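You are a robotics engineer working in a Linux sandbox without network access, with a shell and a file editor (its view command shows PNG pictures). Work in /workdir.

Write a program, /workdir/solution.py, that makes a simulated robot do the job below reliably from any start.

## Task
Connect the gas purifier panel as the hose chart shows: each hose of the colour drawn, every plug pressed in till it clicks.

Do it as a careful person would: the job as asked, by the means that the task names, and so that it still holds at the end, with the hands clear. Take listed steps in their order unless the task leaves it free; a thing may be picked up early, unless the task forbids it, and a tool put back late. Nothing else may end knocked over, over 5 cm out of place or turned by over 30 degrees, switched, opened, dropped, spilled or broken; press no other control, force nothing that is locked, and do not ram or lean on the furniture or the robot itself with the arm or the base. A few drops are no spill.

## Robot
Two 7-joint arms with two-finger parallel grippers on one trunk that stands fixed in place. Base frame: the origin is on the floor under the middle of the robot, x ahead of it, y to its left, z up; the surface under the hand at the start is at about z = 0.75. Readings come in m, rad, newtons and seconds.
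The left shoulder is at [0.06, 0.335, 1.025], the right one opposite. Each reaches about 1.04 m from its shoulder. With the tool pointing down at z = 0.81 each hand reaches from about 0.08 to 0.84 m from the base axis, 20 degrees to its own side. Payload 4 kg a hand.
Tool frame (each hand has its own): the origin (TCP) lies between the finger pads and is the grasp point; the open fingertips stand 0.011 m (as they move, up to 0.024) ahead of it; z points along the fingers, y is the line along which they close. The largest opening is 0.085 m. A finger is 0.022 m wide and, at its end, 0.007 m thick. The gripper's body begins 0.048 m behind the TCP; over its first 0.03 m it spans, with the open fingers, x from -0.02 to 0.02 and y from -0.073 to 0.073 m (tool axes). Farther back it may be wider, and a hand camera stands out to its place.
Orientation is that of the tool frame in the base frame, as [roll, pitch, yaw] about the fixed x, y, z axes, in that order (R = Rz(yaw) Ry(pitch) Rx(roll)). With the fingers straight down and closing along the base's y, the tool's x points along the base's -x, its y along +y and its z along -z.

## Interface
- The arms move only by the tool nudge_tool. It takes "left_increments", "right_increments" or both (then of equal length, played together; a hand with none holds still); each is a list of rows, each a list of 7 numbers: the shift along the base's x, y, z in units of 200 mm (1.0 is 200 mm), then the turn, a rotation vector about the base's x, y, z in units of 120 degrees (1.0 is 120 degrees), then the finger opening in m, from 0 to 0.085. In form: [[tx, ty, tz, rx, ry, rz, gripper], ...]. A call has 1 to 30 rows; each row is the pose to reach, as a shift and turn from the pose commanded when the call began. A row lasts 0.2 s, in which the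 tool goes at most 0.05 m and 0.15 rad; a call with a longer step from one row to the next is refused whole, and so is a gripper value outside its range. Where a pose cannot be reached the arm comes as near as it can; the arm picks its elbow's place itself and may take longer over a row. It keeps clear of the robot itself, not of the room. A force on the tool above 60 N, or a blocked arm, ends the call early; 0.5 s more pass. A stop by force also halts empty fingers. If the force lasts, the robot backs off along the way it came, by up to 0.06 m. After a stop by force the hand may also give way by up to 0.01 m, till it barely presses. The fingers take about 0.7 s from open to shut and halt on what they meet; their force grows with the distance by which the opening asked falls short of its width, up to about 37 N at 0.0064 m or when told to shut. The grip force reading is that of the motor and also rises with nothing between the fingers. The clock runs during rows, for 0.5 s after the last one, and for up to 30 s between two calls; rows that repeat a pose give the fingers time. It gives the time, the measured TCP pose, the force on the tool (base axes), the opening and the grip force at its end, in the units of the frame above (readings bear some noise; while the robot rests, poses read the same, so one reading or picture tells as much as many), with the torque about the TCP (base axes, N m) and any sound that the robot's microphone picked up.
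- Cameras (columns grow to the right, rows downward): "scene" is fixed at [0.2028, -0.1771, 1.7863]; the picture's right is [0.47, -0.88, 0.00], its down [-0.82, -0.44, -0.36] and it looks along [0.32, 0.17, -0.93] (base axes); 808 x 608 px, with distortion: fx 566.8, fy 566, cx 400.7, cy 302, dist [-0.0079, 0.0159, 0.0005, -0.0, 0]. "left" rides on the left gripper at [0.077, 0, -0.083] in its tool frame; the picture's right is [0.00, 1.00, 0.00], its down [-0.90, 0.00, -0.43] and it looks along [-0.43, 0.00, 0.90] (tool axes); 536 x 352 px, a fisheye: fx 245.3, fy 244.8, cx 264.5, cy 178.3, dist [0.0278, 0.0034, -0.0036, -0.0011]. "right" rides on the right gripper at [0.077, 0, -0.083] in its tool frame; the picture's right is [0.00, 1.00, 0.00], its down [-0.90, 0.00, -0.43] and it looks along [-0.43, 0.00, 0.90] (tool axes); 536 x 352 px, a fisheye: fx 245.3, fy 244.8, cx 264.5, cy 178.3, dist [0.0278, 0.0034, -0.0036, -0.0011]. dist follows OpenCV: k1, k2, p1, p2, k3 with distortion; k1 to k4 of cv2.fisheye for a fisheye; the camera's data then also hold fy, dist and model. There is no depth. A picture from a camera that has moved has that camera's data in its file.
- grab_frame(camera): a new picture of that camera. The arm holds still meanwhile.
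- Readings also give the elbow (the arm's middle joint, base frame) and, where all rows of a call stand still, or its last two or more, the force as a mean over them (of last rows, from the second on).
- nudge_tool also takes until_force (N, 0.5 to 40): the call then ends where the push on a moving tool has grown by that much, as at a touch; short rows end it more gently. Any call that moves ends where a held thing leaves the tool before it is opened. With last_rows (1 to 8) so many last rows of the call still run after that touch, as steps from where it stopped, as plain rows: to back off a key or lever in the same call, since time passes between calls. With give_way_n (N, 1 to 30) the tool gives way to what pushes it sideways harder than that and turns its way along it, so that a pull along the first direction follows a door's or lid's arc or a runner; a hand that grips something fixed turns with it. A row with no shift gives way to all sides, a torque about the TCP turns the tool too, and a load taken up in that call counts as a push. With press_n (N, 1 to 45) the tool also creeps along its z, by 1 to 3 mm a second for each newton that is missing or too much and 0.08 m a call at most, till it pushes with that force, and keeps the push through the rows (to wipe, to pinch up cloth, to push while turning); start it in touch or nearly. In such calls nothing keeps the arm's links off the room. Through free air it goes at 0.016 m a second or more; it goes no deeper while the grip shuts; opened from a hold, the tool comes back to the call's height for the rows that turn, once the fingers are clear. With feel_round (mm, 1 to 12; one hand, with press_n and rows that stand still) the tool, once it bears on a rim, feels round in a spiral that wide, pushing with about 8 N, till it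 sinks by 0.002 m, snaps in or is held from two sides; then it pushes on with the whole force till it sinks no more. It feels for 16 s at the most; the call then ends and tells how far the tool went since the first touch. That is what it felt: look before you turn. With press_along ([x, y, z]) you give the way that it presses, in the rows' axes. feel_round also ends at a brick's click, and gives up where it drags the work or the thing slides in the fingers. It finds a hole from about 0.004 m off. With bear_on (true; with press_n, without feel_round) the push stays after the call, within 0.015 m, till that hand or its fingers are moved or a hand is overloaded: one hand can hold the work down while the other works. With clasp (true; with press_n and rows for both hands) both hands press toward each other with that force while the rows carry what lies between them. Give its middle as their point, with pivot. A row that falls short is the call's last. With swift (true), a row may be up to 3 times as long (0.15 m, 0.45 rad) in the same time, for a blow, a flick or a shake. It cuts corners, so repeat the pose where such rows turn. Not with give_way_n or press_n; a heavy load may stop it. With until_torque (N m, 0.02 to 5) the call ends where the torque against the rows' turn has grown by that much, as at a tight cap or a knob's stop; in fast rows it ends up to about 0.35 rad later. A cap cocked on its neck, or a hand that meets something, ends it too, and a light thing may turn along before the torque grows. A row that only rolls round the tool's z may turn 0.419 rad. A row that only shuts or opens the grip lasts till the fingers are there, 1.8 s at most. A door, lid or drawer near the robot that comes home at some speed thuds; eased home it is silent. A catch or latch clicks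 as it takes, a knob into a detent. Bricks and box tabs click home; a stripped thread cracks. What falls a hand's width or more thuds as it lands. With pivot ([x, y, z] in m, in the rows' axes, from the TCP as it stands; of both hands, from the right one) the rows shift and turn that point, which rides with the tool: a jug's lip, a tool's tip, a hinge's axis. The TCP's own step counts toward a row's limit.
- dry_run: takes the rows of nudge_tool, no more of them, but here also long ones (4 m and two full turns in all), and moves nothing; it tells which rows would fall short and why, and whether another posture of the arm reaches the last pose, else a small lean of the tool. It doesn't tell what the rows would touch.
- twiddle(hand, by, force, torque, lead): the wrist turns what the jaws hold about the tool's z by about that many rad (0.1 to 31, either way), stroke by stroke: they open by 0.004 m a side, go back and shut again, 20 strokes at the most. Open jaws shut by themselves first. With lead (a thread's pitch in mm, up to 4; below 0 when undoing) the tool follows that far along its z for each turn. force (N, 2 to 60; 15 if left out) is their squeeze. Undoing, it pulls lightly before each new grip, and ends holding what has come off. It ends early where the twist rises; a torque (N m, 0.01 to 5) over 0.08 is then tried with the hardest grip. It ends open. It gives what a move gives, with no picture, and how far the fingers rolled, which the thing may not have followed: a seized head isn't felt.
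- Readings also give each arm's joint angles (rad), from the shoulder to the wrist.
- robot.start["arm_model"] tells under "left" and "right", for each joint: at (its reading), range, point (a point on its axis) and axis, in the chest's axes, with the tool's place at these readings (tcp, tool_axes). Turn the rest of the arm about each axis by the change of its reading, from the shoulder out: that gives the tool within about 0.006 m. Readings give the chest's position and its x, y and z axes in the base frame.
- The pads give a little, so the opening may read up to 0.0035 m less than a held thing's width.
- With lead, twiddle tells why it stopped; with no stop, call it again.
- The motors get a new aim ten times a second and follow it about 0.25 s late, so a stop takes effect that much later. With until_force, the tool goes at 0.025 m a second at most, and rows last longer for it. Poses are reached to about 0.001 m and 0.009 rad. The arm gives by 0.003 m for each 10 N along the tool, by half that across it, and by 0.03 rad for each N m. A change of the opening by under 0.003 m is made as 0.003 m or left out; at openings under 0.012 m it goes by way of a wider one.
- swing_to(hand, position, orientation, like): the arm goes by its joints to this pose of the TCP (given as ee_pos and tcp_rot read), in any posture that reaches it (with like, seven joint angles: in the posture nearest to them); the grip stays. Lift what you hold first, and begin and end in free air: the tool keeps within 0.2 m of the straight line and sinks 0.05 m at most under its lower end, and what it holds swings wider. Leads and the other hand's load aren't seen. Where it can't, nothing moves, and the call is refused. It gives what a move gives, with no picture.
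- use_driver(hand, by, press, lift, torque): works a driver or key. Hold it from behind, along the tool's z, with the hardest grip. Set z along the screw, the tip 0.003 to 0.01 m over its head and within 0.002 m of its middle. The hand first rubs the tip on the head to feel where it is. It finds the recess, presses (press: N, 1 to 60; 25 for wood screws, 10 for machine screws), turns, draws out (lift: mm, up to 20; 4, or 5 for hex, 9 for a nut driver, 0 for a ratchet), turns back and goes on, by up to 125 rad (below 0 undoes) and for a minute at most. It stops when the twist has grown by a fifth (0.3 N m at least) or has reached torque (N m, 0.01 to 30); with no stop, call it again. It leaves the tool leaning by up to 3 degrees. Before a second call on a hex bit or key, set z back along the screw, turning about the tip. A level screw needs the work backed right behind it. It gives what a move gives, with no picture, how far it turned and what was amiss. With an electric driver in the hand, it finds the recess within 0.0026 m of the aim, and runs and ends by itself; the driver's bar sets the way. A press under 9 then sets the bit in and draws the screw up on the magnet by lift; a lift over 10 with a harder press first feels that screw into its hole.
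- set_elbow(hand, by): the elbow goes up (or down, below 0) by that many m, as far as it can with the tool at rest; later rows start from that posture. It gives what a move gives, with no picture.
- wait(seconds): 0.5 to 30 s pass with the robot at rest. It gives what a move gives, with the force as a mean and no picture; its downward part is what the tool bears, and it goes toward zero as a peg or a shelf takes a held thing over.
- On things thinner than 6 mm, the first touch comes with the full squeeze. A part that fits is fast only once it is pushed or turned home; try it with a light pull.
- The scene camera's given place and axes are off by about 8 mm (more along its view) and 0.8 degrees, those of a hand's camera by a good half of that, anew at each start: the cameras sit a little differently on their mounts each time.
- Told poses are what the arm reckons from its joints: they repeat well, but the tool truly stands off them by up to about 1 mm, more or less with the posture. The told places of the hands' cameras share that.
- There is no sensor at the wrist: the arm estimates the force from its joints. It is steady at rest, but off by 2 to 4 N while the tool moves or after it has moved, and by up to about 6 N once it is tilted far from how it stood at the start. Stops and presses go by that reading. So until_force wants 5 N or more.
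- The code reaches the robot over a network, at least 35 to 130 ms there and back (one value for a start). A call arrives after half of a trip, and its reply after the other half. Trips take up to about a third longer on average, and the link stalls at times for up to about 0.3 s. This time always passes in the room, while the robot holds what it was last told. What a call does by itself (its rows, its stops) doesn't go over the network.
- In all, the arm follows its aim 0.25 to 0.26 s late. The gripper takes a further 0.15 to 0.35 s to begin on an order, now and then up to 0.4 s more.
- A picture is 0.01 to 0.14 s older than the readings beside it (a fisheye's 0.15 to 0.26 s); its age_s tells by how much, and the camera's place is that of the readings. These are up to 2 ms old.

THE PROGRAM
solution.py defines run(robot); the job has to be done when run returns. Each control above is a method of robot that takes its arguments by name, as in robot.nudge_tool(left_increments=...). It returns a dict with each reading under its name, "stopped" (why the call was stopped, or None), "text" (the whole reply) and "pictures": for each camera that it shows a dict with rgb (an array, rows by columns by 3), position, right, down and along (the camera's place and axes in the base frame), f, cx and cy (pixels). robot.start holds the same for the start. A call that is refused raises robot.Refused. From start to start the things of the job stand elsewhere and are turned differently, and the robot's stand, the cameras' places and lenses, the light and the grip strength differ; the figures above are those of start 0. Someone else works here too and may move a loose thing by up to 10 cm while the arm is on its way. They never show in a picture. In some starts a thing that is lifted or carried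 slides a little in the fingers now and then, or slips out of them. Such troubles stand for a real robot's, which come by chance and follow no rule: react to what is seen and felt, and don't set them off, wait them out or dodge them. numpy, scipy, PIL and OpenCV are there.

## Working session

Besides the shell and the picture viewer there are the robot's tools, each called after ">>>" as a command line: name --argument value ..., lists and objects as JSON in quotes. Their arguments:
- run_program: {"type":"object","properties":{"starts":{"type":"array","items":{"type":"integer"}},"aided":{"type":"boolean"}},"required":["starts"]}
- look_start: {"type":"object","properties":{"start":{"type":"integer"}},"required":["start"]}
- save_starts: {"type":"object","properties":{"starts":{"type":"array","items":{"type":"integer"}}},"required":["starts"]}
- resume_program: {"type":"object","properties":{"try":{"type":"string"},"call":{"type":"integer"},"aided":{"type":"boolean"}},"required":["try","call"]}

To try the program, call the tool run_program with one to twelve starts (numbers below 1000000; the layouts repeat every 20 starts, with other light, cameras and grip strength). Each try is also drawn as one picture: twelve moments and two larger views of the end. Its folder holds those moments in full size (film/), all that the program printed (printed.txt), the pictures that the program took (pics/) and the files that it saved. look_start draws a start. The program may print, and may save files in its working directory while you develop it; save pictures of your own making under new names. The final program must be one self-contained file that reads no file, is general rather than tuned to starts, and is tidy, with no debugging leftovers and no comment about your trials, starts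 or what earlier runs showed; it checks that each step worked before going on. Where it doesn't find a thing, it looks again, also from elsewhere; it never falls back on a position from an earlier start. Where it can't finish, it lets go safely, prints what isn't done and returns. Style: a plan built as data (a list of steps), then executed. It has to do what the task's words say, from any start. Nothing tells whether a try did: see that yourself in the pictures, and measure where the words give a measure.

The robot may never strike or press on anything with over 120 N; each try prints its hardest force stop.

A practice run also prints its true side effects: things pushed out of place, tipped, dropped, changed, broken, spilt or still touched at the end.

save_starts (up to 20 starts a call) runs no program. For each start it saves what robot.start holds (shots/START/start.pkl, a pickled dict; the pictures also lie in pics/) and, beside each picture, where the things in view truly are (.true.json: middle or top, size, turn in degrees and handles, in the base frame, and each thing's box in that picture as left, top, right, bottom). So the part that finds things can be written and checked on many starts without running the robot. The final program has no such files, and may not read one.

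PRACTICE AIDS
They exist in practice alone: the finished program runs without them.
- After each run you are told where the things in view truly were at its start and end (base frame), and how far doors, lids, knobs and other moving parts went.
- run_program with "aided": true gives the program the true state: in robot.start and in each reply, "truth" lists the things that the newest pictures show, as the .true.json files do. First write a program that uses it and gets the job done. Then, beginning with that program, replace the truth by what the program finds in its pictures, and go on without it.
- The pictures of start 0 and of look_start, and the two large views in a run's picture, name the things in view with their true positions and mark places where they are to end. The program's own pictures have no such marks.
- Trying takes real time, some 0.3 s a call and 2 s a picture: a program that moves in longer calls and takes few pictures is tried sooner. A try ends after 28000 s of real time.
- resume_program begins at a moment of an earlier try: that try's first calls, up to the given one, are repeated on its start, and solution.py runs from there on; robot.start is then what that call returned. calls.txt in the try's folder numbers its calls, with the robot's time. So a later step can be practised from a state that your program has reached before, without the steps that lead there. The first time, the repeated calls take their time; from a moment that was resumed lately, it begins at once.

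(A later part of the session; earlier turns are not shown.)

```bash
cd /workdir && cat src/a_base.py src/b_view.py
```

```text
"""Connect the gas purifier panel as its hose chart shows.

The plugs lie flat but have to go in upright. So one hand lifts a hose by one plug, the other hand catches the
hanging plug from above, and the first hand lets go and catches its own plug the same way. Then both hands carry
the hose to the panel and press one plug after the other in till it clicks. All is measured with the hand cameras.
"""
import copy
from collections import namedtuple

import cv2
import numpy as np
from scipy.optimize import least_squares
from scipy.spatial.transform import Rotation

HANDS = ("left", "right")
SIDE = {"left": 1, "right": -1}
OTHER = {"left": "right", "right": "left"}
UP = np.array([0.0, 0.0, 1.0])

# The panel: its sockets as (forward, left) from its middle, in m.
TABLE_Z = 0.75
PANEL_HEIGHT = 0.04
PANEL_HALF = np.array([0.109, 0.178])
SOCKETS = {
    "HELIUM": (0.066, 0.150), "HYDROGEN": (0.0, 0.150), "AIR": (-0.066, 0.150),
    "OXYGEN IN": (0.078, 0.078), "MOISTURE IN": (0.026, 0.078),
    "DUST IN": (-0.026, 0.078), "CARBON IN": (-0.078, 0.078),
    "OXYGEN OUT": (0.078, -0.078), "MOISTURE OUT": (0.026, -0.078),
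    "DUST OUT": (-0.026, -0.078), "CARBON OUT": (-0.078, -0.078),
    "CARRIER": (0.066, -0.150), "FUEL": (0.0, -0.150), "FLAME": (-0.066, -0.150),
}
LAYOUT = np.array(list(SOCKETS.values()))

# A plug: a coloured cylinder with a metal pin in front and the hose behind. Its place is that cylinder's middle.
PLUG_RADIUS = 0.0075
PLUG_HALF = 0.013
PLUG_TIP = 0.025
HOSE_LENGTH = 0.26
# Each colour's least and greatest hue, and its saturation.
COLOURS = {"brown": (0.21, 0.56, 0.31), "red": (-0.2, 0.21, 0.6), "blue": (0.15, 0.62, 0.38)}


class Trouble(Exception):
    """A step did not work."""


# ---------------------------------------------------------------- geometry

def unit(v):
    v = np.asarray(v, float)
    return v / np.linalg.norm(v)


def turn(vector):
    return cv2.Rodrigues(np.asarray(vector, float))[0]


def turn_between(start, end):
    return Rotation.from_matrix(end @ start.T).as_rotvec()


def wrap(angle):
    return (angle + np.pi) % (2 * np.pi) - np.pi


def heading(degrees):
    return np.array([np.cos(np.radians(degrees)), np.sin(np.radians(degrees)), 0.0])


def lean(azimuth, tilt, axis=-UP):
    """Tool axes with the fingers `tilt` degrees off `axis`, the wrist and the camera toward `azimuth`."""
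    out = heading(azimuth)
    out = unit(out - axis * (out @ axis))
    sin, cos = np.sin(np.radians(tilt)), np.cos(np.radians(tilt))
    x, z = out * cos + axis * sin, axis * cos - out * sin
    return np.column_stack([x, np.cross(z, x), z])


def on_panel(panel, places):
    """Base coordinates of places on the top of a panel given as (x, y, z, yaw)."""
    places = np.asarray(places, float)
    flat = np.concatenate([places, np.zeros(places.shape[:-1] + (1,))], -1)
    return flat @ turn(UP * panel[3]).T + panel[:3]


def panel_place(panel, points):
    return ((np.asarray(points) - panel[:3]) @ turn(UP * panel[3]))[..., :2]


def panel_gap(panel, point):
    """How far a point lies outside the panel's outline."""
    return np.linalg.norm(np.maximum(abs(panel_place(panel, point)) - PANEL_HALF, 0))


# ---------------------------------------------------------------- the robot

class Arm:
    """One arm's kinematics, used to choose postures that keep its joints off their limits."""

    CRAMPED = 0.3       # m from wrist to shoulder, under which the elbow nears its limit

    def __init__(self, hand, start):
        model, chest = start["arm_model"][hand], np.array(start["chest position"])
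        self.side = SIDE[hand]
        self.at, self.range = np.array(model["at"]), np.array(model["range"])
        self.points = np.array(model["point"]) + chest
        self.axes = np.array([unit(axis) for axis in model["axis"]])
        self.tcp, self.tool = np.array(model["tcp"]) + chest, np.array(model["tool_axes"]).T
        self.shoulder, elbow, wrist = self.points[[1, 3, 5]]
        self.upper, self.fore = np.linalg.norm(elbow - self.shoulder), np.linalg.norm(wrist - elbow)
        self.hand = np.linalg.norm(self.tcp - wrist)

    def forward(self, joints):
        rot, shift, points, axes = np.eye(3), np.zeros(3), [], []
        for point, axis, angle in zip(self.points, self.axes, joints - self.at):
            points.append(rot @ point + shift)
            axes.append(rot @ axis)
            step = turn(axes[-1] * angle)
            rot, shift = step @ rot, step @ (shift - points[-1]) + points[-1]
        return rot @ self.tcp + shift, rot @ self.tool, np.array(points), np.array(axes)

    def stretch(self, position, rot):
        """How far the wrist lies from the shoulder."""
        return np.linalg.norm(position - self.hand * rot[:, 2] - self.shoulder)

    def reaches(self, position, rot):
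        return self.stretch(position, rot) < self.upper + self.fore - 0.02

    def elbow(self, position, rot, swivel):
        """Where the elbow lies when it is turned `swivel` degrees outward, and the way it goes on from there."""
        line = position - self.hand * rot[:, 2] - self.shoulder
        length, line = np.linalg.norm(line), unit(line)
        along = (self.upper ** 2 - self.fore ** 2 + length ** 2) / (2 * length)
        bend = turn(-line * self.side * np.radians(swivel)) @ unit(UP - line * line[2])
        return self.shoulder + line * along + bend * np.sqrt(max(self.upper ** 2 - along ** 2, 0)), np.cross(line, bend)

    def solve(self, position, rot, swivel):
        """Joint angles with the elbow `swivel` degrees outward and the wrist bent backward."""
        elbow, round_line = self.elbow(position, rot, swivel)
        joints = np.array([0, 1.1, -1.2, 1.6, 1.4, 0.9, 2.0])
        for _ in range(100):
            at, tool, points, axes = self.forward(joints)
            error = np.r_[position - at, 0.3 * turn_between(tool, rot), round_line @ (elbow - points[3])]
            if np.linalg.norm(error) < 3e-4:
                if wrap(joints[5]) > 0:
                    joints[4:] = joints[4] + np.pi, -joints[5], joints[6] + np.pi
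                return wrap(joints)
            swing = np.r_[np.cross(axes[:3], points[3] - points[:3]) @ round_line, np.zeros(4)]
            jacobian = np.vstack([np.cross(axes, at - points).T, 0.3 * axes.T, swing])
            change = jacobian.T @ np.linalg.solve(jacobian @ jacobian.T + 1e-5 * np.eye(7), error)
            joints += change * min(1, 0.4 / np.abs(change).max())
        return None

    def posture(self, position, rot):
        for swivel in (60, 45, 75, 30):
            joints = self.solve(position, rot, swivel)
            if joints is not None and np.all((joints > self.range[:, 0] + 0.1) & (joints < self.range[:, 1] - 0.1)):
                return joints
        return None


class Rig:
    """Moves the hands to poses given in the base frame, and takes their pictures."""

    ROW_TURN = 0.14
    MOST_ROWS = 30

    def __init__(self, robot):
        self.robot, self.reading = robot, robot.start
        self.arms = {hand: Arm(hand, robot.start) for hand in HANDS}
        self.opening = {hand: min(self.width(hand), 0.085) for hand in HANDS}
        self.mount = {hand: np.zeros(6) for hand in HANDS}
        self.white = {hand: np.ones(3) for hand in HANDS}

    def pose(self, hand):
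        rot = Rotation.from_euler("xyz", self.reading[hand + "_tcp_rot"]).as_matrix()
        return np.array(self.reading[hand + "_ee_pos"], float), rot

    def is_at(self, hand, position, rot):
        at, tool = self.pose(hand)
        return np.linalg.norm(at - position) < 0.005 and np.linalg.norm(turn_between(tool, rot)) < 0.04

    def width(self, hand):
        return self.reading[hand + "_width"]

    def heard(self, sound):
        return sound in str(self.reading.get("heard"))

    def path(self, legs, step):
        """Rows of poses along legs, each leg {hand: (position, rot, opening)} with None for what stays."""
        now = {hand: (*self.pose(hand), self.opening[hand]) for leg in legs for hand in leg}
        rows = []
        for leg in legs:
            goal = {hand: tuple(old if new is None else new for old, new in zip(now[hand], leg.get(hand, [None] * 3)))
                    for hand in now}
            shift = {hand: goal[hand][0] - now[hand][0] for hand in now}
            spin = {hand: turn_between(now[hand][1], goal[hand][1]) for hand in now}
            count = 1 + int(max(max(np.linalg.norm(shift[hand]) / step, np.linalg.norm(spin[hand]) / self.ROW_TURN)
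                                for hand in now))
            rows += [{hand: (now[hand][0] + shift[hand] * k / count, turn(spin[hand] * k / count) @ now[hand][1],
                             goal[hand][2]) for hand in now} for k in range(1, count + 1)]
            now = goal
        return rows

    def play(self, rows, **options):
        """Run rows of poses in one call. True if the hands reached the last one."""
        increments = {}
        for hand in rows[0]:
            at, tool = self.pose(hand)
            increments[hand + "_increments"] = [
                [*((position - at) / 0.2), *(turn_between(tool, rot) / np.radians(120)), opening]
                for position, rot, opening in (row[hand] for row in rows)]
            self.opening[hand] = rows[-1][hand][2]
        self.reading = self.robot.nudge_tool(**increments, **options)
        return not self.reading["stopped"] and all(self.is_at(hand, *goal[:2]) for hand, goal in rows[-1].items())

    def move(self, *legs, step=0.04, rest=0, **options):
        """Go along legs, and once more toward where an arm fell short. True if the hands arrived."""
        rows = self.path(legs, step)
        rows += [rows[-1]] * rest
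        for first in range(0, len(rows), self.MOST_ROWS):
            part = rows[first:first + self.MOST_ROWS]
            if self.play(part, **options):
                continue
            if self.reading["stopped"]:
                return False
            for hand in part[-1]:
                self.ease(hand)
            if not self.play((self.path(part[-1:], step) + part[-1:])[:self.MOST_ROWS], **options):
                return False
        return True

    def ease(self, hand):
        """Lower an elbow that has crept up: the wrist then comes straight, and the hand follows badly."""
        drop = self.reading[hand + "_elbow"][2] - self.arms[hand].elbow(*self.pose(hand), 75)[0][2]
        if drop > 0.04 and self.reading[hand + "_joint angles"][5] > -0.65:
            self.reading = self.robot.set_elbow(hand=hand, by=-drop)

    def twisted(self, hand):
        """Whether the arm has left its working posture, with the wrist flipped or the elbow inward."""
        joints, wanted = self.reading[hand + "_joint angles"], self.arms[hand].posture(*self.pose(hand))
        return wanted is None or joints[1] < 0.1 or np.abs(wanted - joints).max() > 1.6

    def grip(self, hand, opening):
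        self.opening[hand] = opening
        self.reading = self.robot.nudge_tool(**{hand + "_increments": [[0, 0, 0, 0, 0, 0, opening]]})

    def press(self, hand, force, spin=np.zeros(3), **options):
        """Press straight down with shut fingers, turning the hand by `spin` meanwhile."""
        rows = [[0, 0, 0, *(spin * share / np.radians(120)), 0] for share in (0.25, 0.5, 0.75, 1, 1)]
        self.reading = self.robot.nudge_tool(**{hand + "_increments": rows}, press_n=force, press_along=[0, 0, -1],
                                             **options)

    def swing(self, hand, position, rot):
        """Go to a pose by the joints, into a posture that leaves room to work. True if it was reached."""
        joints = self.arms[hand].posture(position, rot)
        if joints is None:
            return False
        try:
            self.reading = self.robot.swing_to(hand=hand, position=list(position), like=list(joints),
                                               orientation=list(Rotation.from_matrix(rot).as_euler("xyz")))
        except self.robot.Refused:
            return False
        return self.is_at(hand, position, rot)

    def wait(self, seconds):
        self.reading = self.robot.wait(seconds=seconds)

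    def look(self, hand):
        picture = self.robot.grab_frame(camera=hand)["pictures"][hand]
        return View(picture, hand, self.white[hand]).mounted(self.mount[hand])

# ---------------------------------------------------------------- pictures

class View:
    """A picture of a hand's fisheye camera, with that camera's place."""

    def __init__(self, picture, hand, white=1.0):
        self.hand = hand
        self.rgb = (np.asarray(picture["rgb"]) / white).astype(np.float32)
        self.grey = self.rgb.mean(2)
        self.position = np.array(picture["position"], float)
        left, _, right = np.linalg.svd(np.column_stack([picture["right"], picture["down"], picture["along"]]))
        self.axes = left @ right
        self.focal = np.array([picture["f"], picture.get("fy", picture["f"])])
        self.centre = np.array([picture["cx"], picture["cy"]])
        self.lens = np.r_[np.array(picture["dist"], float)[3::-1], 1]

    def mounted(self, error):
        """The same view with the camera shifted and turned by the error of its mount."""
        view = copy.copy(self)
        view.position = self.position + self.axes @ error[:3]
        view.axes = self.axes @ turn(error[3:])
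        return view

    def project(self, points):
        local = (np.asarray(points, float) - self.position) @ self.axes
        radius = np.hypot(local[..., 0], local[..., 1]) + 1e-12
        angle = np.minimum(np.arctan2(radius, local[..., 2]), 1.45)
        scale = angle * np.polyval(self.lens, angle * angle) / radius
        return local[..., :2] * scale[..., None] * self.focal + self.centre

    def sample(self, image, points):
        return sample(image, self.project(points))

    def pixels_per_metre(self, points):
        return self.focal[0] / np.linalg.norm(points - self.position, axis=-1)

    def chroma(self, colour):
        """How far each pixel is from grey toward the colour, and how bright it is in that colour."""
        red, green, blue = np.moveaxis(cv2.GaussianBlur(self.rgb, (0, 0), 0.6), 2, 0)
        strong, middle, weak = (blue, green, red) if colour == "blue" else (red, green, blue)
        low, high, _ = COLOURS[colour]
        hue = (middle - weak) / np.maximum(strong - weak, 1)
        gate = np.clip(np.minimum(hue - low, high - hue) / 0.08 + 0.5, 0, 1)
        return gate * np.maximum(strong - middle, 0), strong

    def tint(self, colour):
        """1 where the picture has a plug's colour, 0 where it has not."""
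        chroma, bright = self.chroma(colour)
        return np.clip(chroma / (bright + 12) / COLOURS[colour][2] * 1.6 - 0.3, 0, 1)


def sample(image, pixels):
    flat = np.asarray(pixels, np.float32).reshape(-1, 2)
    width = min(len(flat), 4096)
    padded = np.pad(flat, ((0, -len(flat) % width), (0, 0))).reshape(-1, width, 2)
    values = cv2.remap(image, padded, None, cv2.INTER_LINEAR)
    return values.reshape((-1,) + image.shape[2:])[:len(flat)].reshape(np.shape(pixels)[:-1] + image.shape[2:])


def level_grid(x_range, y_range, z, step):
    x, y = np.meshgrid(np.arange(*x_range, step), np.arange(*y_range, step), indexing="ij")
    return np.stack([x, y, np.full_like(x, z)], -1)


def socket_pattern(step):
    """A socket from above: a dark hole within a dark ring."""
    half = int(0.012 / step)
    radius = np.hypot(*np.mgrid[-half:half + 1, -half:half + 1]) * step
    hole = np.clip((0.0035 - radius) / step + 0.5, 0, 1)
    ring = np.clip((0.0013 - abs(radius - 0.009)) / step + 0.5, 0, 1)
    return cv2.GaussianBlur((1 - hole - 0.75 * ring).astype(np.float32), (0, 0), 0.0006 / step)


def find_panel(views, seated):
    """The panel's rough pose, from where its free sockets and seated plugs fit best, and how well they fit (0 to 1)."""
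    step, z = 0.001, TABLE_Z + PANEL_HEIGHT
    grid, pattern = level_grid((0.25, 0.95), (-0.45, 0.5), z, step), socket_pattern(step)
    noise = np.random.default_rng(0).normal(size=grid.shape[:2]).astype(np.float32)
    free = np.max([cv2.matchTemplate(view.sample(view.grey, grid) + noise, pattern, cv2.TM_CCOEFF_NORMED)
                   for view in views], 0)
    scores = {None: np.pad(np.clip(free, 0, 1) ** 2, len(pattern) // 2)}
    for colour in set(seated.values()):
        tints = [view.sample(view.tint(colour), grid + PLUG_HALF * UP) for view in views]
        scores[colour] = 0.7 * np.max([cv2.erode(cv2.blur(tint, (3, 3)), np.ones((7, 7))) for tint in tints], 0)
    scores = {kind: cv2.GaussianBlur(cv2.dilate(score, np.ones((9, 9))), (0, 0), 2)[::2, ::2]
              for kind, score in scores.items()}
    best = (0, None)
    for yaw in np.radians(np.arange(-30, 31, 1.0)):
        offsets = np.round(on_panel([0, 0, 0, yaw], LAYOUT)[:, :2] / (2 * step)).astype(int)
        total = np.mean([np.roll(scores[seated.get(name)], -offset, (0, 1))
                         for name, offset in zip(SOCKETS, offsets)], 0)
        i, j = np.unravel_index(total.argmax(), total.shape)
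        if total[i, j] > best[0]:
            best = (total[i, j], np.r_[grid[2 * i, 2 * j], yaw])
    return best[1], best[0]


def find_socket(view, place, within):
    """The free socket that the view shows near a place, as a point at that height, or None."""
    step = 0.0004
    pattern = socket_pattern(step)
    reach = int(within / step)
    half = (reach + len(pattern) // 2) * step
    patch = view.sample(view.grey, place + level_grid((-half, half + step / 2), (-half, half + step / 2), 0, step))
    score = cv2.matchTemplate(patch, pattern, cv2.TM_CCOEFF_NORMED)
    i, j = np.unravel_index(score.argmax(), score.shape)
    if score[i, j] < 0.72 or min(i, j) == 0 or max(i, j) == 2 * reach:
        return None
    fine = [0.5 * (a - c) / (a - 2 * b + c) for a, b, c in (score[i - 1:i + 2, j], score[i, j - 1:j + 2])]
    return place + step * np.array([i - reach + fine[0], j - reach + fine[1], 0])


def refine_panel(views, panel, free):
    """The panel's pose fitted to the free sockets that show near their places; None if none does."""
    def moved(change):
        return panel + np.insert(change, 2, 0)

    seen = [(SOCKETS[name], point) for view in views for name in free
            for point in [find_socket(view, on_panel(panel, SOCKETS[name]), 0.012)] if point is not None]
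    if not seen:
        return None
    places, points = zip(*seen)
    fit = least_squares(lambda change: np.r_[(on_panel(moved(change), places) - points).ravel() / 0.001,
                                             change[2] / 0.03], np.zeros(3), loss="soft_l1", x_scale=0.001)
    return moved(fit.x)


def calibrate(views, panel):
    """The panel's pose and both cameras' mount errors, fitted to the sockets seen; None if too few agree."""
    def mounted(values):
        return [view.mounted(values[4:10] if view.hand == "left" else values[10:]) for view in views]

    def misfit(values):
        sockets = on_panel(values[:4], LAYOUT)
        pixels = np.array([view.project(sockets) for view in mounted(values)])
        return np.r_[(pixels[which, socket] - found).ravel() / 0.3, (values[2] - panel[2]) / 0.0003,
                     values[4:] / np.tile([0.004] * 3 + [0.008] * 3, 2)]

    values = np.r_[panel, np.zeros(12)]
    for within in (0.015, 0.006):
        seen = [(i, k, view.project(point)) for i, view in enumerate(mounted(values))
                for k, place in enumerate(on_panel(values[:4], LAYOUT))
                for point in [find_socket(view, place, within)] if point is not None]
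        if len(seen) < 12:
            return None
        which, socket, found = (np.array(column) for column in zip(*seen))
        fit = least_squares(misfit, values, loss="soft_l1", x_scale=0.001)
        values = fit.x
    good = np.linalg.norm(fit.fun[:2 * len(seen)].reshape(-1, 2), axis=1) < 4
    if any(sum(views[i].hand == hand for i in which[good]) < 10 for hand in HANDS):
        return None
    return values[:4], {"left": values[4:10], "right": values[10:]}


def white_of(views, panel):
    """The colour cast of a camera, from the grey top of the panel."""
    spots = on_panel(panel, [(a, b) for a in np.linspace(-0.1, 0.1, 9) for b in (-0.172, -0.11, 0.11, 0.172)])
    seen = np.concatenate([view.sample(view.rgb, spots) for view in views])
    seen = seen[seen.min(1) > 0.5 * np.percentile(seen, 90)]
    return np.median(seen / seen[:, 1:2], 0)
```

```bash
cd /workdir && cat src/c_plug.py && sed -n 1,270p src/d_job.py
```

```text
# ---------------------------------------------------------------- plugs

Plug = namedtuple("Plug", "place axis match")


def outline(view, place, axis):
    """Points of a plug's coloured outline in a view, and the outline's outward normals in the picture."""
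    sight = view.position - place
    along = sight @ axis
    facing = sight - along * axis
    edge = np.arccos(min(PLUG_RADIUS / np.linalg.norm(facing), 0.9))
    u, v = unit(facing), np.cross(axis, unit(facing))
    points, tangents = [], []
    for sign in (1, -1):
        for level in np.linspace(-0.8, 0.8, 12) * PLUG_HALF:
            points.append(level * axis + PLUG_RADIUS * (u * np.cos(edge) + v * sign * np.sin(edge)))
            tangents.append(axis)
        face_seen = sign * along > PLUG_HALF
        spread = np.linspace(-0.65, 0.65, 12)
        for angle in np.pi + spread[abs(spread) > 0.35] * (np.pi - edge) if face_seen else spread * edge:
            points.append(sign * PLUG_HALF * axis + PLUG_RADIUS * (u * np.cos(angle) + v * np.sin(angle)))
            tangents.append(v * np.cos(angle) - u * np.sin(angle))
    points = place + np.array(points)
    pixels = view.project(points)
    normals = (view.project(points + 1e-4 * np.array(tangents)) - pixels)[:, ::-1] * [1, -1]
    normals /= np.linalg.norm(normals, axis=1, keepdims=True) + 1e-12
    return points, pixels, normals * np.sign(np.sum(normals * (pixels - view.project(place)), 1))[:, None]


def edge_offsets(chroma, pixels, normals, reach):
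    """How far along each normal the colour ends, in pixels, and how sharply."""
    steps = np.arange(-reach - 1, reach + 1.01, 0.25)
    profile = sample(chroma, pixels[:, None] + steps[:, None] * normals[:, None])
    fall, steps = profile[:, :-6] - profile[:, 6:], steps[3:-3]
    peak = (fall * np.exp(-0.5 * (steps / reach) ** 2)).argmax(1)
    weight = np.maximum(fall, 0) ** 2 * (abs(steps - steps[peak][:, None]) <= 1) + 1e-9
    return (weight * steps).sum(1) / weight.sum(1), fall[np.arange(len(fall)), peak]


def fit_plug(views, colour, place, axis, slack, frame=np.eye(3)):
    """Fit a plug to its outline in some views. Slack is how far it may shift (m) and turn (rad) in the frame."""
    chromas = [view.chroma(colour)[0] for view in views]
    total, slack = np.zeros(6), np.array(slack)
    for reach in (0.005, 0.004, 0.003, 0.002, 0.002, 0.0015, 0.0015, 0.0015):
        rows, targets, matches = [np.diag(1 / slack)], [-total / slack], []
        for view, chroma in zip(views, chromas):
            points, pixels, normals = outline(view, place, axis)
            pixel_reach = max(2.0, reach * view.pixels_per_metre(place))
            offsets, sharp = edge_offsets(chroma, pixels, normals, pixel_reach)
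            sure = np.clip(sharp / max(0.5 * np.median(sharp), 4), 0, 1)
            weight = sure / np.sqrt(1 + (offsets / (0.35 * pixel_reach)) ** 2) / 0.6
            motions = [*frame.T, *(np.cross(way, points - place) for way in frame.T)]
            slopes = [np.sum((view.project(points + 1e-4 * motion) - pixels) * normals, 1) / 1e-4 for motion in motions]
            rows.append(np.transpose(slopes) * weight[:, None])
            targets.append(offsets * weight)
            matches.append(np.mean((sure > 0.6) & (abs(offsets) < 1.2)))
        change = np.linalg.lstsq(np.vstack(rows), np.concatenate(targets), rcond=None)[0]
        total += change
        place, axis = place + frame @ change[:3], turn(frame @ change[3:]) @ axis
    return Plug(place, axis, np.array(matches))


def refit_plug(views, colour, plug):
    """Fit a hanging plug again with one more view, which may show it leaning otherwise than the first ones did."""
    sight = unit(plug.place - views[-1].position)
    fits = [fit_plug(views, colour, plug.place, turn(sight * angle) @ plug.axis, [0.005] * 3 + [0.2] * 3)
            for angle in (0, -0.25, 0.25, -0.5, 0.5)]
    return max(fits, key=lambda fit: fit.match.sum() + fit.match[-1])


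def lying_plugs(view, colour, z, radius):
    """The plugs of a colour that lie flat at about a height, in front of a camera that looks down."""
    step = 0.001
    x, y = view.position[:2] + view.axes[:2, 2] * (view.position[2] - z)
    grid = level_grid((x - radius, x + radius), (y - radius, y + radius), z, step)
    tint = view.sample(view.tint(colour), grid)
    offsets = np.moveaxis(np.mgrid[-20:21, -20:21], 0, 2) * step
    yaws, scores = np.arange(-90, 90, 15), []
    for yaw in yaws:
        along, across = abs(offsets @ heading(yaw)[:2]), abs(offsets @ heading(yaw + 90)[:2])
        body = (along < PLUG_HALF - 0.001) & (across < PLUG_RADIUS - 0.001)
        margin = (along < PLUG_HALF + 0.006) & (across < PLUG_RADIUS + 0.006)
        margin &= (along > PLUG_HALF + 0.002) | (across > PLUG_RADIUS + 0.002)
        scores.append(cv2.filter2D(tint, -1, body / body.sum() - margin / margin.sum()))
    best = np.max(scores, 0)
    plugs = []
    for i, j in np.argwhere((best > 0.5) & (best == cv2.dilate(best, np.ones((15, 15))))):
        axis = heading(yaws[np.argmax([score[i, j] for score in scores])])
        plug = fit_plug([view], colour, grid[i, j], axis, [0.005, 0.005, 0.0003, 0.01, 0.01, 0.3])
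        red, _, blue = view.sample(view.rgb, plug.place[None])[0]
        if plug.match[0] > 0.6 and (colour != "brown" or blue > 0.3 * red):
            plugs.append(plug)
    return plugs


def confirms(view, colour, plug):
    """Whether a view shows a plug where another has: what is only printed on the chart fails this."""
    if view.sample(view.chroma(colour)[0], plug.place[None])[0] < 5:
        return False
    return fit_plug([view], colour, plug.place, plug.axis, [0.001] * 3 + [0.03] * 3).match[0] > 0.7


def crowding(view, plug):
    """How much of the room that the fingers need on both sides of a lying plug is taken (0 to about 1)."""
    side = np.cross(UP, plug.axis)
    along, across = np.meshgrid(np.arange(-0.016, 0.017, 0.002), np.arange(0.011, 0.046, 0.001))
    room = np.array([plug.place + along[..., None] * plug.axis + sign * across[..., None] * side for sign in (1, -1)])
    grey = view.sample(view.grey, room)
    coloured = np.max([view.sample(view.tint(colour), room) for colour in COLOURS], 0)
    dark = grey < 0.45 * np.percentile(grey, 80)
    return np.mean(6 * coloured * (across < 0.027) + 3 * dark * (coloured < 0.1))


def hanging_plug(views, colour, below):
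    """The plug that hangs on its hose below a point, from two or more views, or None."""
    step = 0.003
    grid = np.moveaxis(np.mgrid[-0.11:0.11:step, -0.14:0.14:step, -HOSE_LENGTH - 0.05:-0.15:step], 0, 3) + below
    score = np.ones(grid.shape[:3], np.float32)
    for view in views:
        tint = view.tint(colour)
        size = PLUG_RADIUS * view.pixels_per_metre(grid)
        pixels = view.project(grid)
        blob = np.zeros_like(score)
        for radius in 3.5 * 1.3 ** np.arange(7):
            chosen = abs(np.log(size / radius)) <= np.log(1.3) / 2
            if chosen.any():
                spots = cv2.GaussianBlur(tint, (0, 0), 0.6 * radius) - 0.7 * cv2.GaussianBlur(tint, (0, 0), 2 * radius)
                blob[chosen] = sample(spots, pixels[chosen])
        score *= np.maximum(blob, 0)
    plugs = []
    for _ in range(4):
        peak = np.unravel_index(score.argmax(), score.shape)
        if score[peak] < 0.25 ** len(views):
            break
        plug = Plug(grid[peak], -UP, None)
        for _ in range(3):
            plug = fit_plug(views, colour, plug.place, plug.axis, [0.01] * 3 + [0.3] * 3)
            if plug.axis[2] < -np.cos(np.radians(10)) and plug.match.min() > 0.8:
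                break
        plugs.append(plug)
        score[np.linalg.norm(grid - grid[peak], axis=-1) < 0.02] = 0
    plug = max(plugs, key=lambda plug: plug.match.sum(), default=None)
    return plug if plug is not None and plug.match.min() > 0.45 and plug.match.mean() > 0.6 else None


# ---------------------------------------------------------------- the job

class Job:
    GRIP_AT = np.array([0.002, 0.0, 0.02])      # where a caught plug's middle lies in the tool frame
    PRESS = 26                                  # N
    YIELD = 1.5                                 # degrees that the hand tips over under that force
    TROUBLES = 10                               # how many are put up with before a hose is laid down again
    ASKEW = "held, but not fit for plugging in"
    # Ways to catch a plug, tried in turn, since a bent hose may be in the hand's way: how the hose is turned first
    # (0 not, 1 the short way, 2 the long way), and the angle between the plug and the fingers that catch it.
    CATCHES = [(0, 35), (0, 42), (1, 37), (2, 37)]
    # Poses for looking with both hands: ahead of the robot, aside of the panel, height, azimuth and tilt.
    TABLE_LOOKS = [(0.45, 0.22, 0.99, 180, 0), (0.68, 0.24, 0.98, 180, 0), (0.55, 0.36, 0.98, 180, 0),
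                   (0.38, 0.11, 0.99, 180, 0), (0.60, 0.11, 0.99, 180, 0)]

    def __init__(self, robot):
        self.rig = Rig(robot)
        self.panel = self.station = None
        self.lying = {colour: [] for colour in COLOURS}
        self.held = dict.fromkeys(HANDS)
        self.seated = {}
        self.missed = 0

    def socket(self, name):
        return on_panel(self.panel, SOCKETS[name])

    # ---- moving about

    def holds(self, hand):
        return 0.010 < self.rig.width(hand) < 0.0185

    def holding(self):
        """The hands that still hold a plug."""
        for hand in HANDS:
            if not self.holds(hand):
                self.held[hand] = None
        return [hand for hand in HANDS if self.held[hand] is not None]

    def go(self, *legs, **options):
        """Move the hands. It is a trouble if they lose a plug on the way or do not arrive."""
        before = self.holding()
        arrived = self.rig.move(*legs, **options)
        if self.holding() != before:
            raise Trouble("a plug slipped out of the fingers")
        if not arrived:
            raise Trouble(f"a hand did not get to its place ({self.rig.reading['stopped'] or 'out of reach'})")

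    def rest_pose(self, hand):
        return np.array([0.44, self.panel[1] + SIDE[hand] * 0.22, 1.02]), lean(SIDE[hand] * 150, 20), 0.05

    def rise(self, tethered):
        """Take the hands up from whatever they are near, but no higher than a hose that is plugged in allows."""
        holding, leg = self.holding(), {}
        for hand in HANDS:
            position, rot = self.rig.pose(hand)
            height = 0.98 if holding != [hand] else 0.89 if tethered else 1.14
            if position[2] < height - 0.01:
                leg[hand] = (position + 0.02 * rot[:, 0] * [1, 1, 0] + (height - position[2]) * UP, None, None)
        if leg:
            self.rig.move(leg, step=0.025)

    def untwist(self):
        for hand in HANDS:
            if not self.holds(hand) and self.rig.twisted(hand):
                note("untwist", hand, self.rig.reading[hand + "_joint angles"])
                self.rig.move({hand: self.rest_pose(hand)})
                if self.rig.twisted(hand):
                    self.rig.swing(hand, *self.rest_pose(hand)[:2])

    # ---- looking round

    def look_from(self, ahead, aside, height, azimuth, tilt):
        self.go({hand: (np.array([ahead, self.panel[1] + side * aside, height]), lean(side * azimuth, tilt), 0.085)
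                 for hand, side in SIDE.items()}, rest=2)
        return [self.rig.look(hand) for hand in HANDS]

    def take_posture(self):
        """Bring the wrists round so that the hand cameras ride on the robot's side and look ahead."""
        for hand, side in SIDE.items():
            places = np.array([(0.44, 0.27, 1.03), (0.50, 0.33, 1.08), (0.40, 0.36, 1.10)]) * [1, side, 1]
            if not any(self.rig.swing(hand, place, lean(180, 0)) for place in places):
                raise Trouble(f"the {hand} arm does not get into its working posture")

    def survey(self):
        """Find the panel, calibrate the cameras on its sockets and find the hoses."""
        rig = self.rig
        for closer in (0.0, 0.03, -0.03):
            self.panel = np.zeros(4)
            views = self.look_from(0.48 + closer, 0.13 - closer / 2, 0.99 - closer, 180, 0)
            self.panel, fit = find_panel(views, {})
            note("panel", self.panel, fit)
            if fit < 0.3:
                continue
            views += self.look_from(*self.TABLE_LOOKS[0]) + self.look_from(*self.TABLE_LOOKS[1])
            views += self.look_from(self.panel[0], 0.12, 0.93, 105, 30)
            views += self.look_from(self.panel[0] + 0.01, 0.12, 0.90, 175, 28)
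            found = calibrate(views, self.panel)
            if found is not None:
                break
        else:
            raise Trouble("the panel is not to be seen")
        self.panel, rig.mount = found
        views = [view.mounted(rig.mount[view.hand]) for view in views]
        for hand in HANDS:
            rig.white[hand] = white_of([view for view in views if view.hand == hand], self.panel)
        for view in views:
            view.rgb = view.rgb / rig.white[view.hand]
        for colour in COLOURS:
            self.lying[colour] = self.choices(views[:6], colour)
            note("choices", colour, [plug.place.round(3).tolist() for plug in self.lying[colour]])
        self.station = np.array([0.43, 0.5 * self.panel[1], 0.93])

    def follow_panel(self, views):
        """Find the panel anew, since it stands loose. True if it has been shifted."""
        rough, fit = find_panel(views, self.seated)
        found = refine_panel(views, rough, self.open_ends(SOCKETS)) if fit > 0.3 else None
        note("follow", rough, fit, found, self.panel)
        if found is None or np.abs(on_panel(found, LAYOUT) - on_panel(self.panel, LAYOUT)).max() < 0.003:
            return False
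        self.panel = found
        return True

    def loose_plugs(self, view, colour, radius):
        """The plugs of a colour that lie on the table or the panel in a view, each with how awkward it is to take."""
        found = []
        for level in (0.0, PANEL_HEIGHT):
            for plug in lying_plugs(view, colour, TABLE_Z + level + PLUG_RADIUS, radius):
                (ahead, aside), gap = panel_place(self.panel, plug.place), panel_gap(self.panel, plug.place)
                sight = unit(plug.place - view.position)
                seated = [self.socket(name) + PLUG_HALF * UP - plug.place for name in self.seated]
                if (gap < 0.005) != (level > 0) or any(np.linalg.norm(np.cross(sight, way)) < 0.014 for way in seated):
                    continue
                by_panel = 0.8 + (abs(aside) < 0.08) if level else 15 * max(0.0, 0.055 - gap)
                by_chart = 2 * max(0.0, 0.29 - abs(aside)) if ahead > 0.09 else 0.0
                found.append((crowding(view, plug) + by_panel + by_chart - plug.place[0], plug))
        return found

    def choices(self, views, colour):
        """The loose plugs of a colour that two views agree on, the one to take first in front."""
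        found = [(np.linalg.norm(plug.place - view.position), cost, plug)
                 for view in views for cost, plug in self.loose_plugs(view, colour, 0.24)
                 if any(confirms(other, colour, plug) for other in views if other is not view)]
        chosen = []
        for _, cost, plug in sorted(found, key=lambda item: item[0]):
            if all(np.linalg.norm(plug.place - other.place) > 0.012 for _, other in chosen):
                chosen.append((cost, plug))
        return [plug for _, plug in sorted(chosen, key=lambda item: item[0])]

    def search(self, colour):
        """Look over the table again, from one place after another, till a loose plug of the colour shows."""
        views = self.look_from(*self.TABLE_LOOKS[0])
        self.follow_panel(views)
        for pose in self.TABLE_LOOKS[1:]:
            views += self.look_from(*pose)
            self.lying[colour] = self.choices(views, colour)
            if self.lying[colour]:
                return
        raise Trouble(f"no loose {colour} hose is in sight")

    def inspect(self):
        """Look at the panel: a socket that shows as free is not connected, whatever was heard."""
        self.untwist()
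        views = self.look_from(self.panel[0] - 0.04, 0.13, 0.98, 180, 0)
        for name, colour in list(self.seated.items()):
            socket = self.socket(name)
            if any(find_socket(view, socket, 0.002) is not None
                   and view.sample(view.tint(colour), socket[None])[0] < 0.3 for view in views):
                print(f"the plug has come out of {name}")
                del self.seated[name]

    # ---- taking a hose off the table

    def pick_pose(self, hand, plug, above, opening=None):
        azimuth = np.degrees(np.arctan2(plug.axis[1], plug.axis[0])) + 180 * (plug.axis[0] > 0)
        for tilt in range(0, 31, 3):
            rot = lean(azimuth, tilt)
            position = plug.place - 0.018 * rot[:, 2]
            position[2] = plug.place[2] - 0.005 - 0.023 * rot[2, 2] - 0.011 * rot[2, 0]
            if self.rig.arms[hand].reaches(position + 0.08 * UP, rot):
                break
        return position + above * UP, rot, opening

    def forget(self, colour, plug, within):
        self.lying[colour] = [other for other in self.lying[colour]
                              if np.linalg.norm(other.place - plug.place) > within]

    def fetch(self, colour):
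        """Take a hose of the colour by one plug, and lift it till it hangs free."""
        rig = self.rig
        if not self.lying[colour]:
            self.search(colour)
        seen = self.lying[colour].pop(0)
        hand = "left" if seen.place[1] > 0.5 * self.panel[1] else "right"
        self.go({hand: self.pick_pose(hand, seen, 0.2, 0.05), OTHER[hand]: self.rest_pose(OTHER[hand])},
                {hand: self.pick_pose(hand, seen, 0.09)}, rest=2)
        near = [(cost + 5 * apart, plug) for cost, plug in self.loose_plugs(rig.look(hand), colour, 0.12)
                for apart in [np.linalg.norm(plug.place - seen.place)]
                if apart < (0.035 if plug.match[0] > 0.9 else 0.012)]
        if not near:
            self.lying[colour] = []
            raise Trouble(f"the {colour} plug is no longer where it was")
        plug = min(near, key=lambda item: item[0])[1]
        note("lying", plug)
        self.go({hand: self.pick_pose(hand, plug, 0.06, 0.023)}, {hand: self.pick_pose(hand, plug, 0.035)}, step=0.02)
        rig.move({hand: self.pick_pose(hand, plug, 0)}, step=0.005, until_force=12)
        if rig.pose(hand)[0][2] > self.pick_pose(hand, plug, 0.008)[0][2]:
            rig.grip(hand, 0.05)
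            raise Trouble(f"something is in the way of the fingers at the {colour} plug")
        rig.grip(hand, 0)
        if not self.holds(hand):
            rig.grip(hand, 0.03)
            raise Trouble(f"the fingers missed the {colour} plug")
        self.held[hand] = self.ASKEW
        self.forget(colour, plug, 0.055)
        self.missed = 0
        self.lift(hand, plug)

    def lift(self, hand, plug):
        """Lift a plug till its hose hangs free. A hose that may run under the panel is drawn out first."""
        position = self.rig.pose(hand)[0]
        for way in (plug.axis, -plug.axis):
            if panel_gap(self.panel, plug.place - 0.09 * way) < 0.01 < panel_gap(self.panel, plug.place):
                position += way * np.clip(position[0] - 0.29, 0, 0.08)
        top = np.array([np.clip(position[0] + 0.02, 0.42, 0.72), position[1], 1.13])
        front = np.array([self.station[0], position[1], 1.175])
        self.go({hand: (position + 0.03 * UP, None, None)}, {hand: (position + 0.15 * UP, None, None)},
                {hand: (top, lean(SIDE[hand] * 165, 28), None)}, {hand: (front, lean(SIDE[hand] * 130, 25), None)},
                step=0.035)

    def put_down(self, tethered):
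        """Lay down what the hands hold, and take them away from it."""
        holding = self.holding()
        if not holding:
            return
        if tethered:
            low = {hand: (np.r_[self.rig.pose(hand)[0][:2], 0.85], None, None) for hand in holding}
        else:
            free = np.array([max(0.33, self.panel[0] - 0.19), self.station[1], 0.79])
            aside, above = (0.09, 0.19) if len(holding) == 2 else (-0.06, 0.36)
            self.rig.move({hand: (free + [0, SIDE[hand] * aside, above], lean(SIDE[hand] * 90, 20), None)
                           for hand in holding})
            low = {hand: (free + [0, SIDE[hand] * 0.1, 0], None, None) for hand in holding}
        self.rig.move(low, step=0.02, until_force=15)
        for hand in holding:
            self.rig.grip(hand, 0.05)
        self.rise(tethered)

    # ---- getting both plugs upright into the hands

    def hang_pose(self, hand, roll=0.0):
        """Where to hold a hose so that its free plug hangs at the station, turned by `roll` about the upright."""
        aside, above = (0.074, 0.245) if self.held[hand] is self.ASKEW else (0.051, 0.215)
        position = self.station + aside * heading(SIDE[hand] * 110 + np.degrees(roll)) + above * UP
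        return position, lean(SIDE[hand] * 115, 28) @ turn(-UP * roll), None

    def watch_pose(self, hand, aside, above=0.05):
        return self.station + [0.13, SIDE[hand] * aside, above], lean(SIDE[hand] * 88, 40), 0.05

    def catch_pose(self, hand, plug, tilt, back):
        for azimuth in (100, 90, 80, 70, 60):
            rot = lean(SIDE[hand] * azimuth, tilt, plug.axis)
            position = plug.place - rot @ self.GRIP_AT
            out = unit(rot[:, 0] - plug.axis * (rot[:, 0] @ plug.axis))
            if self.rig.arms[hand].stretch(position + 0.12 * out, rot) > Arm.CRAMPED:
                break
        return position + back * out, rot, None

    def watch(self, colour, hand, roll):
        """Let the hose come to rest in the other hand. Gives two views and the plug that hangs in them."""
```

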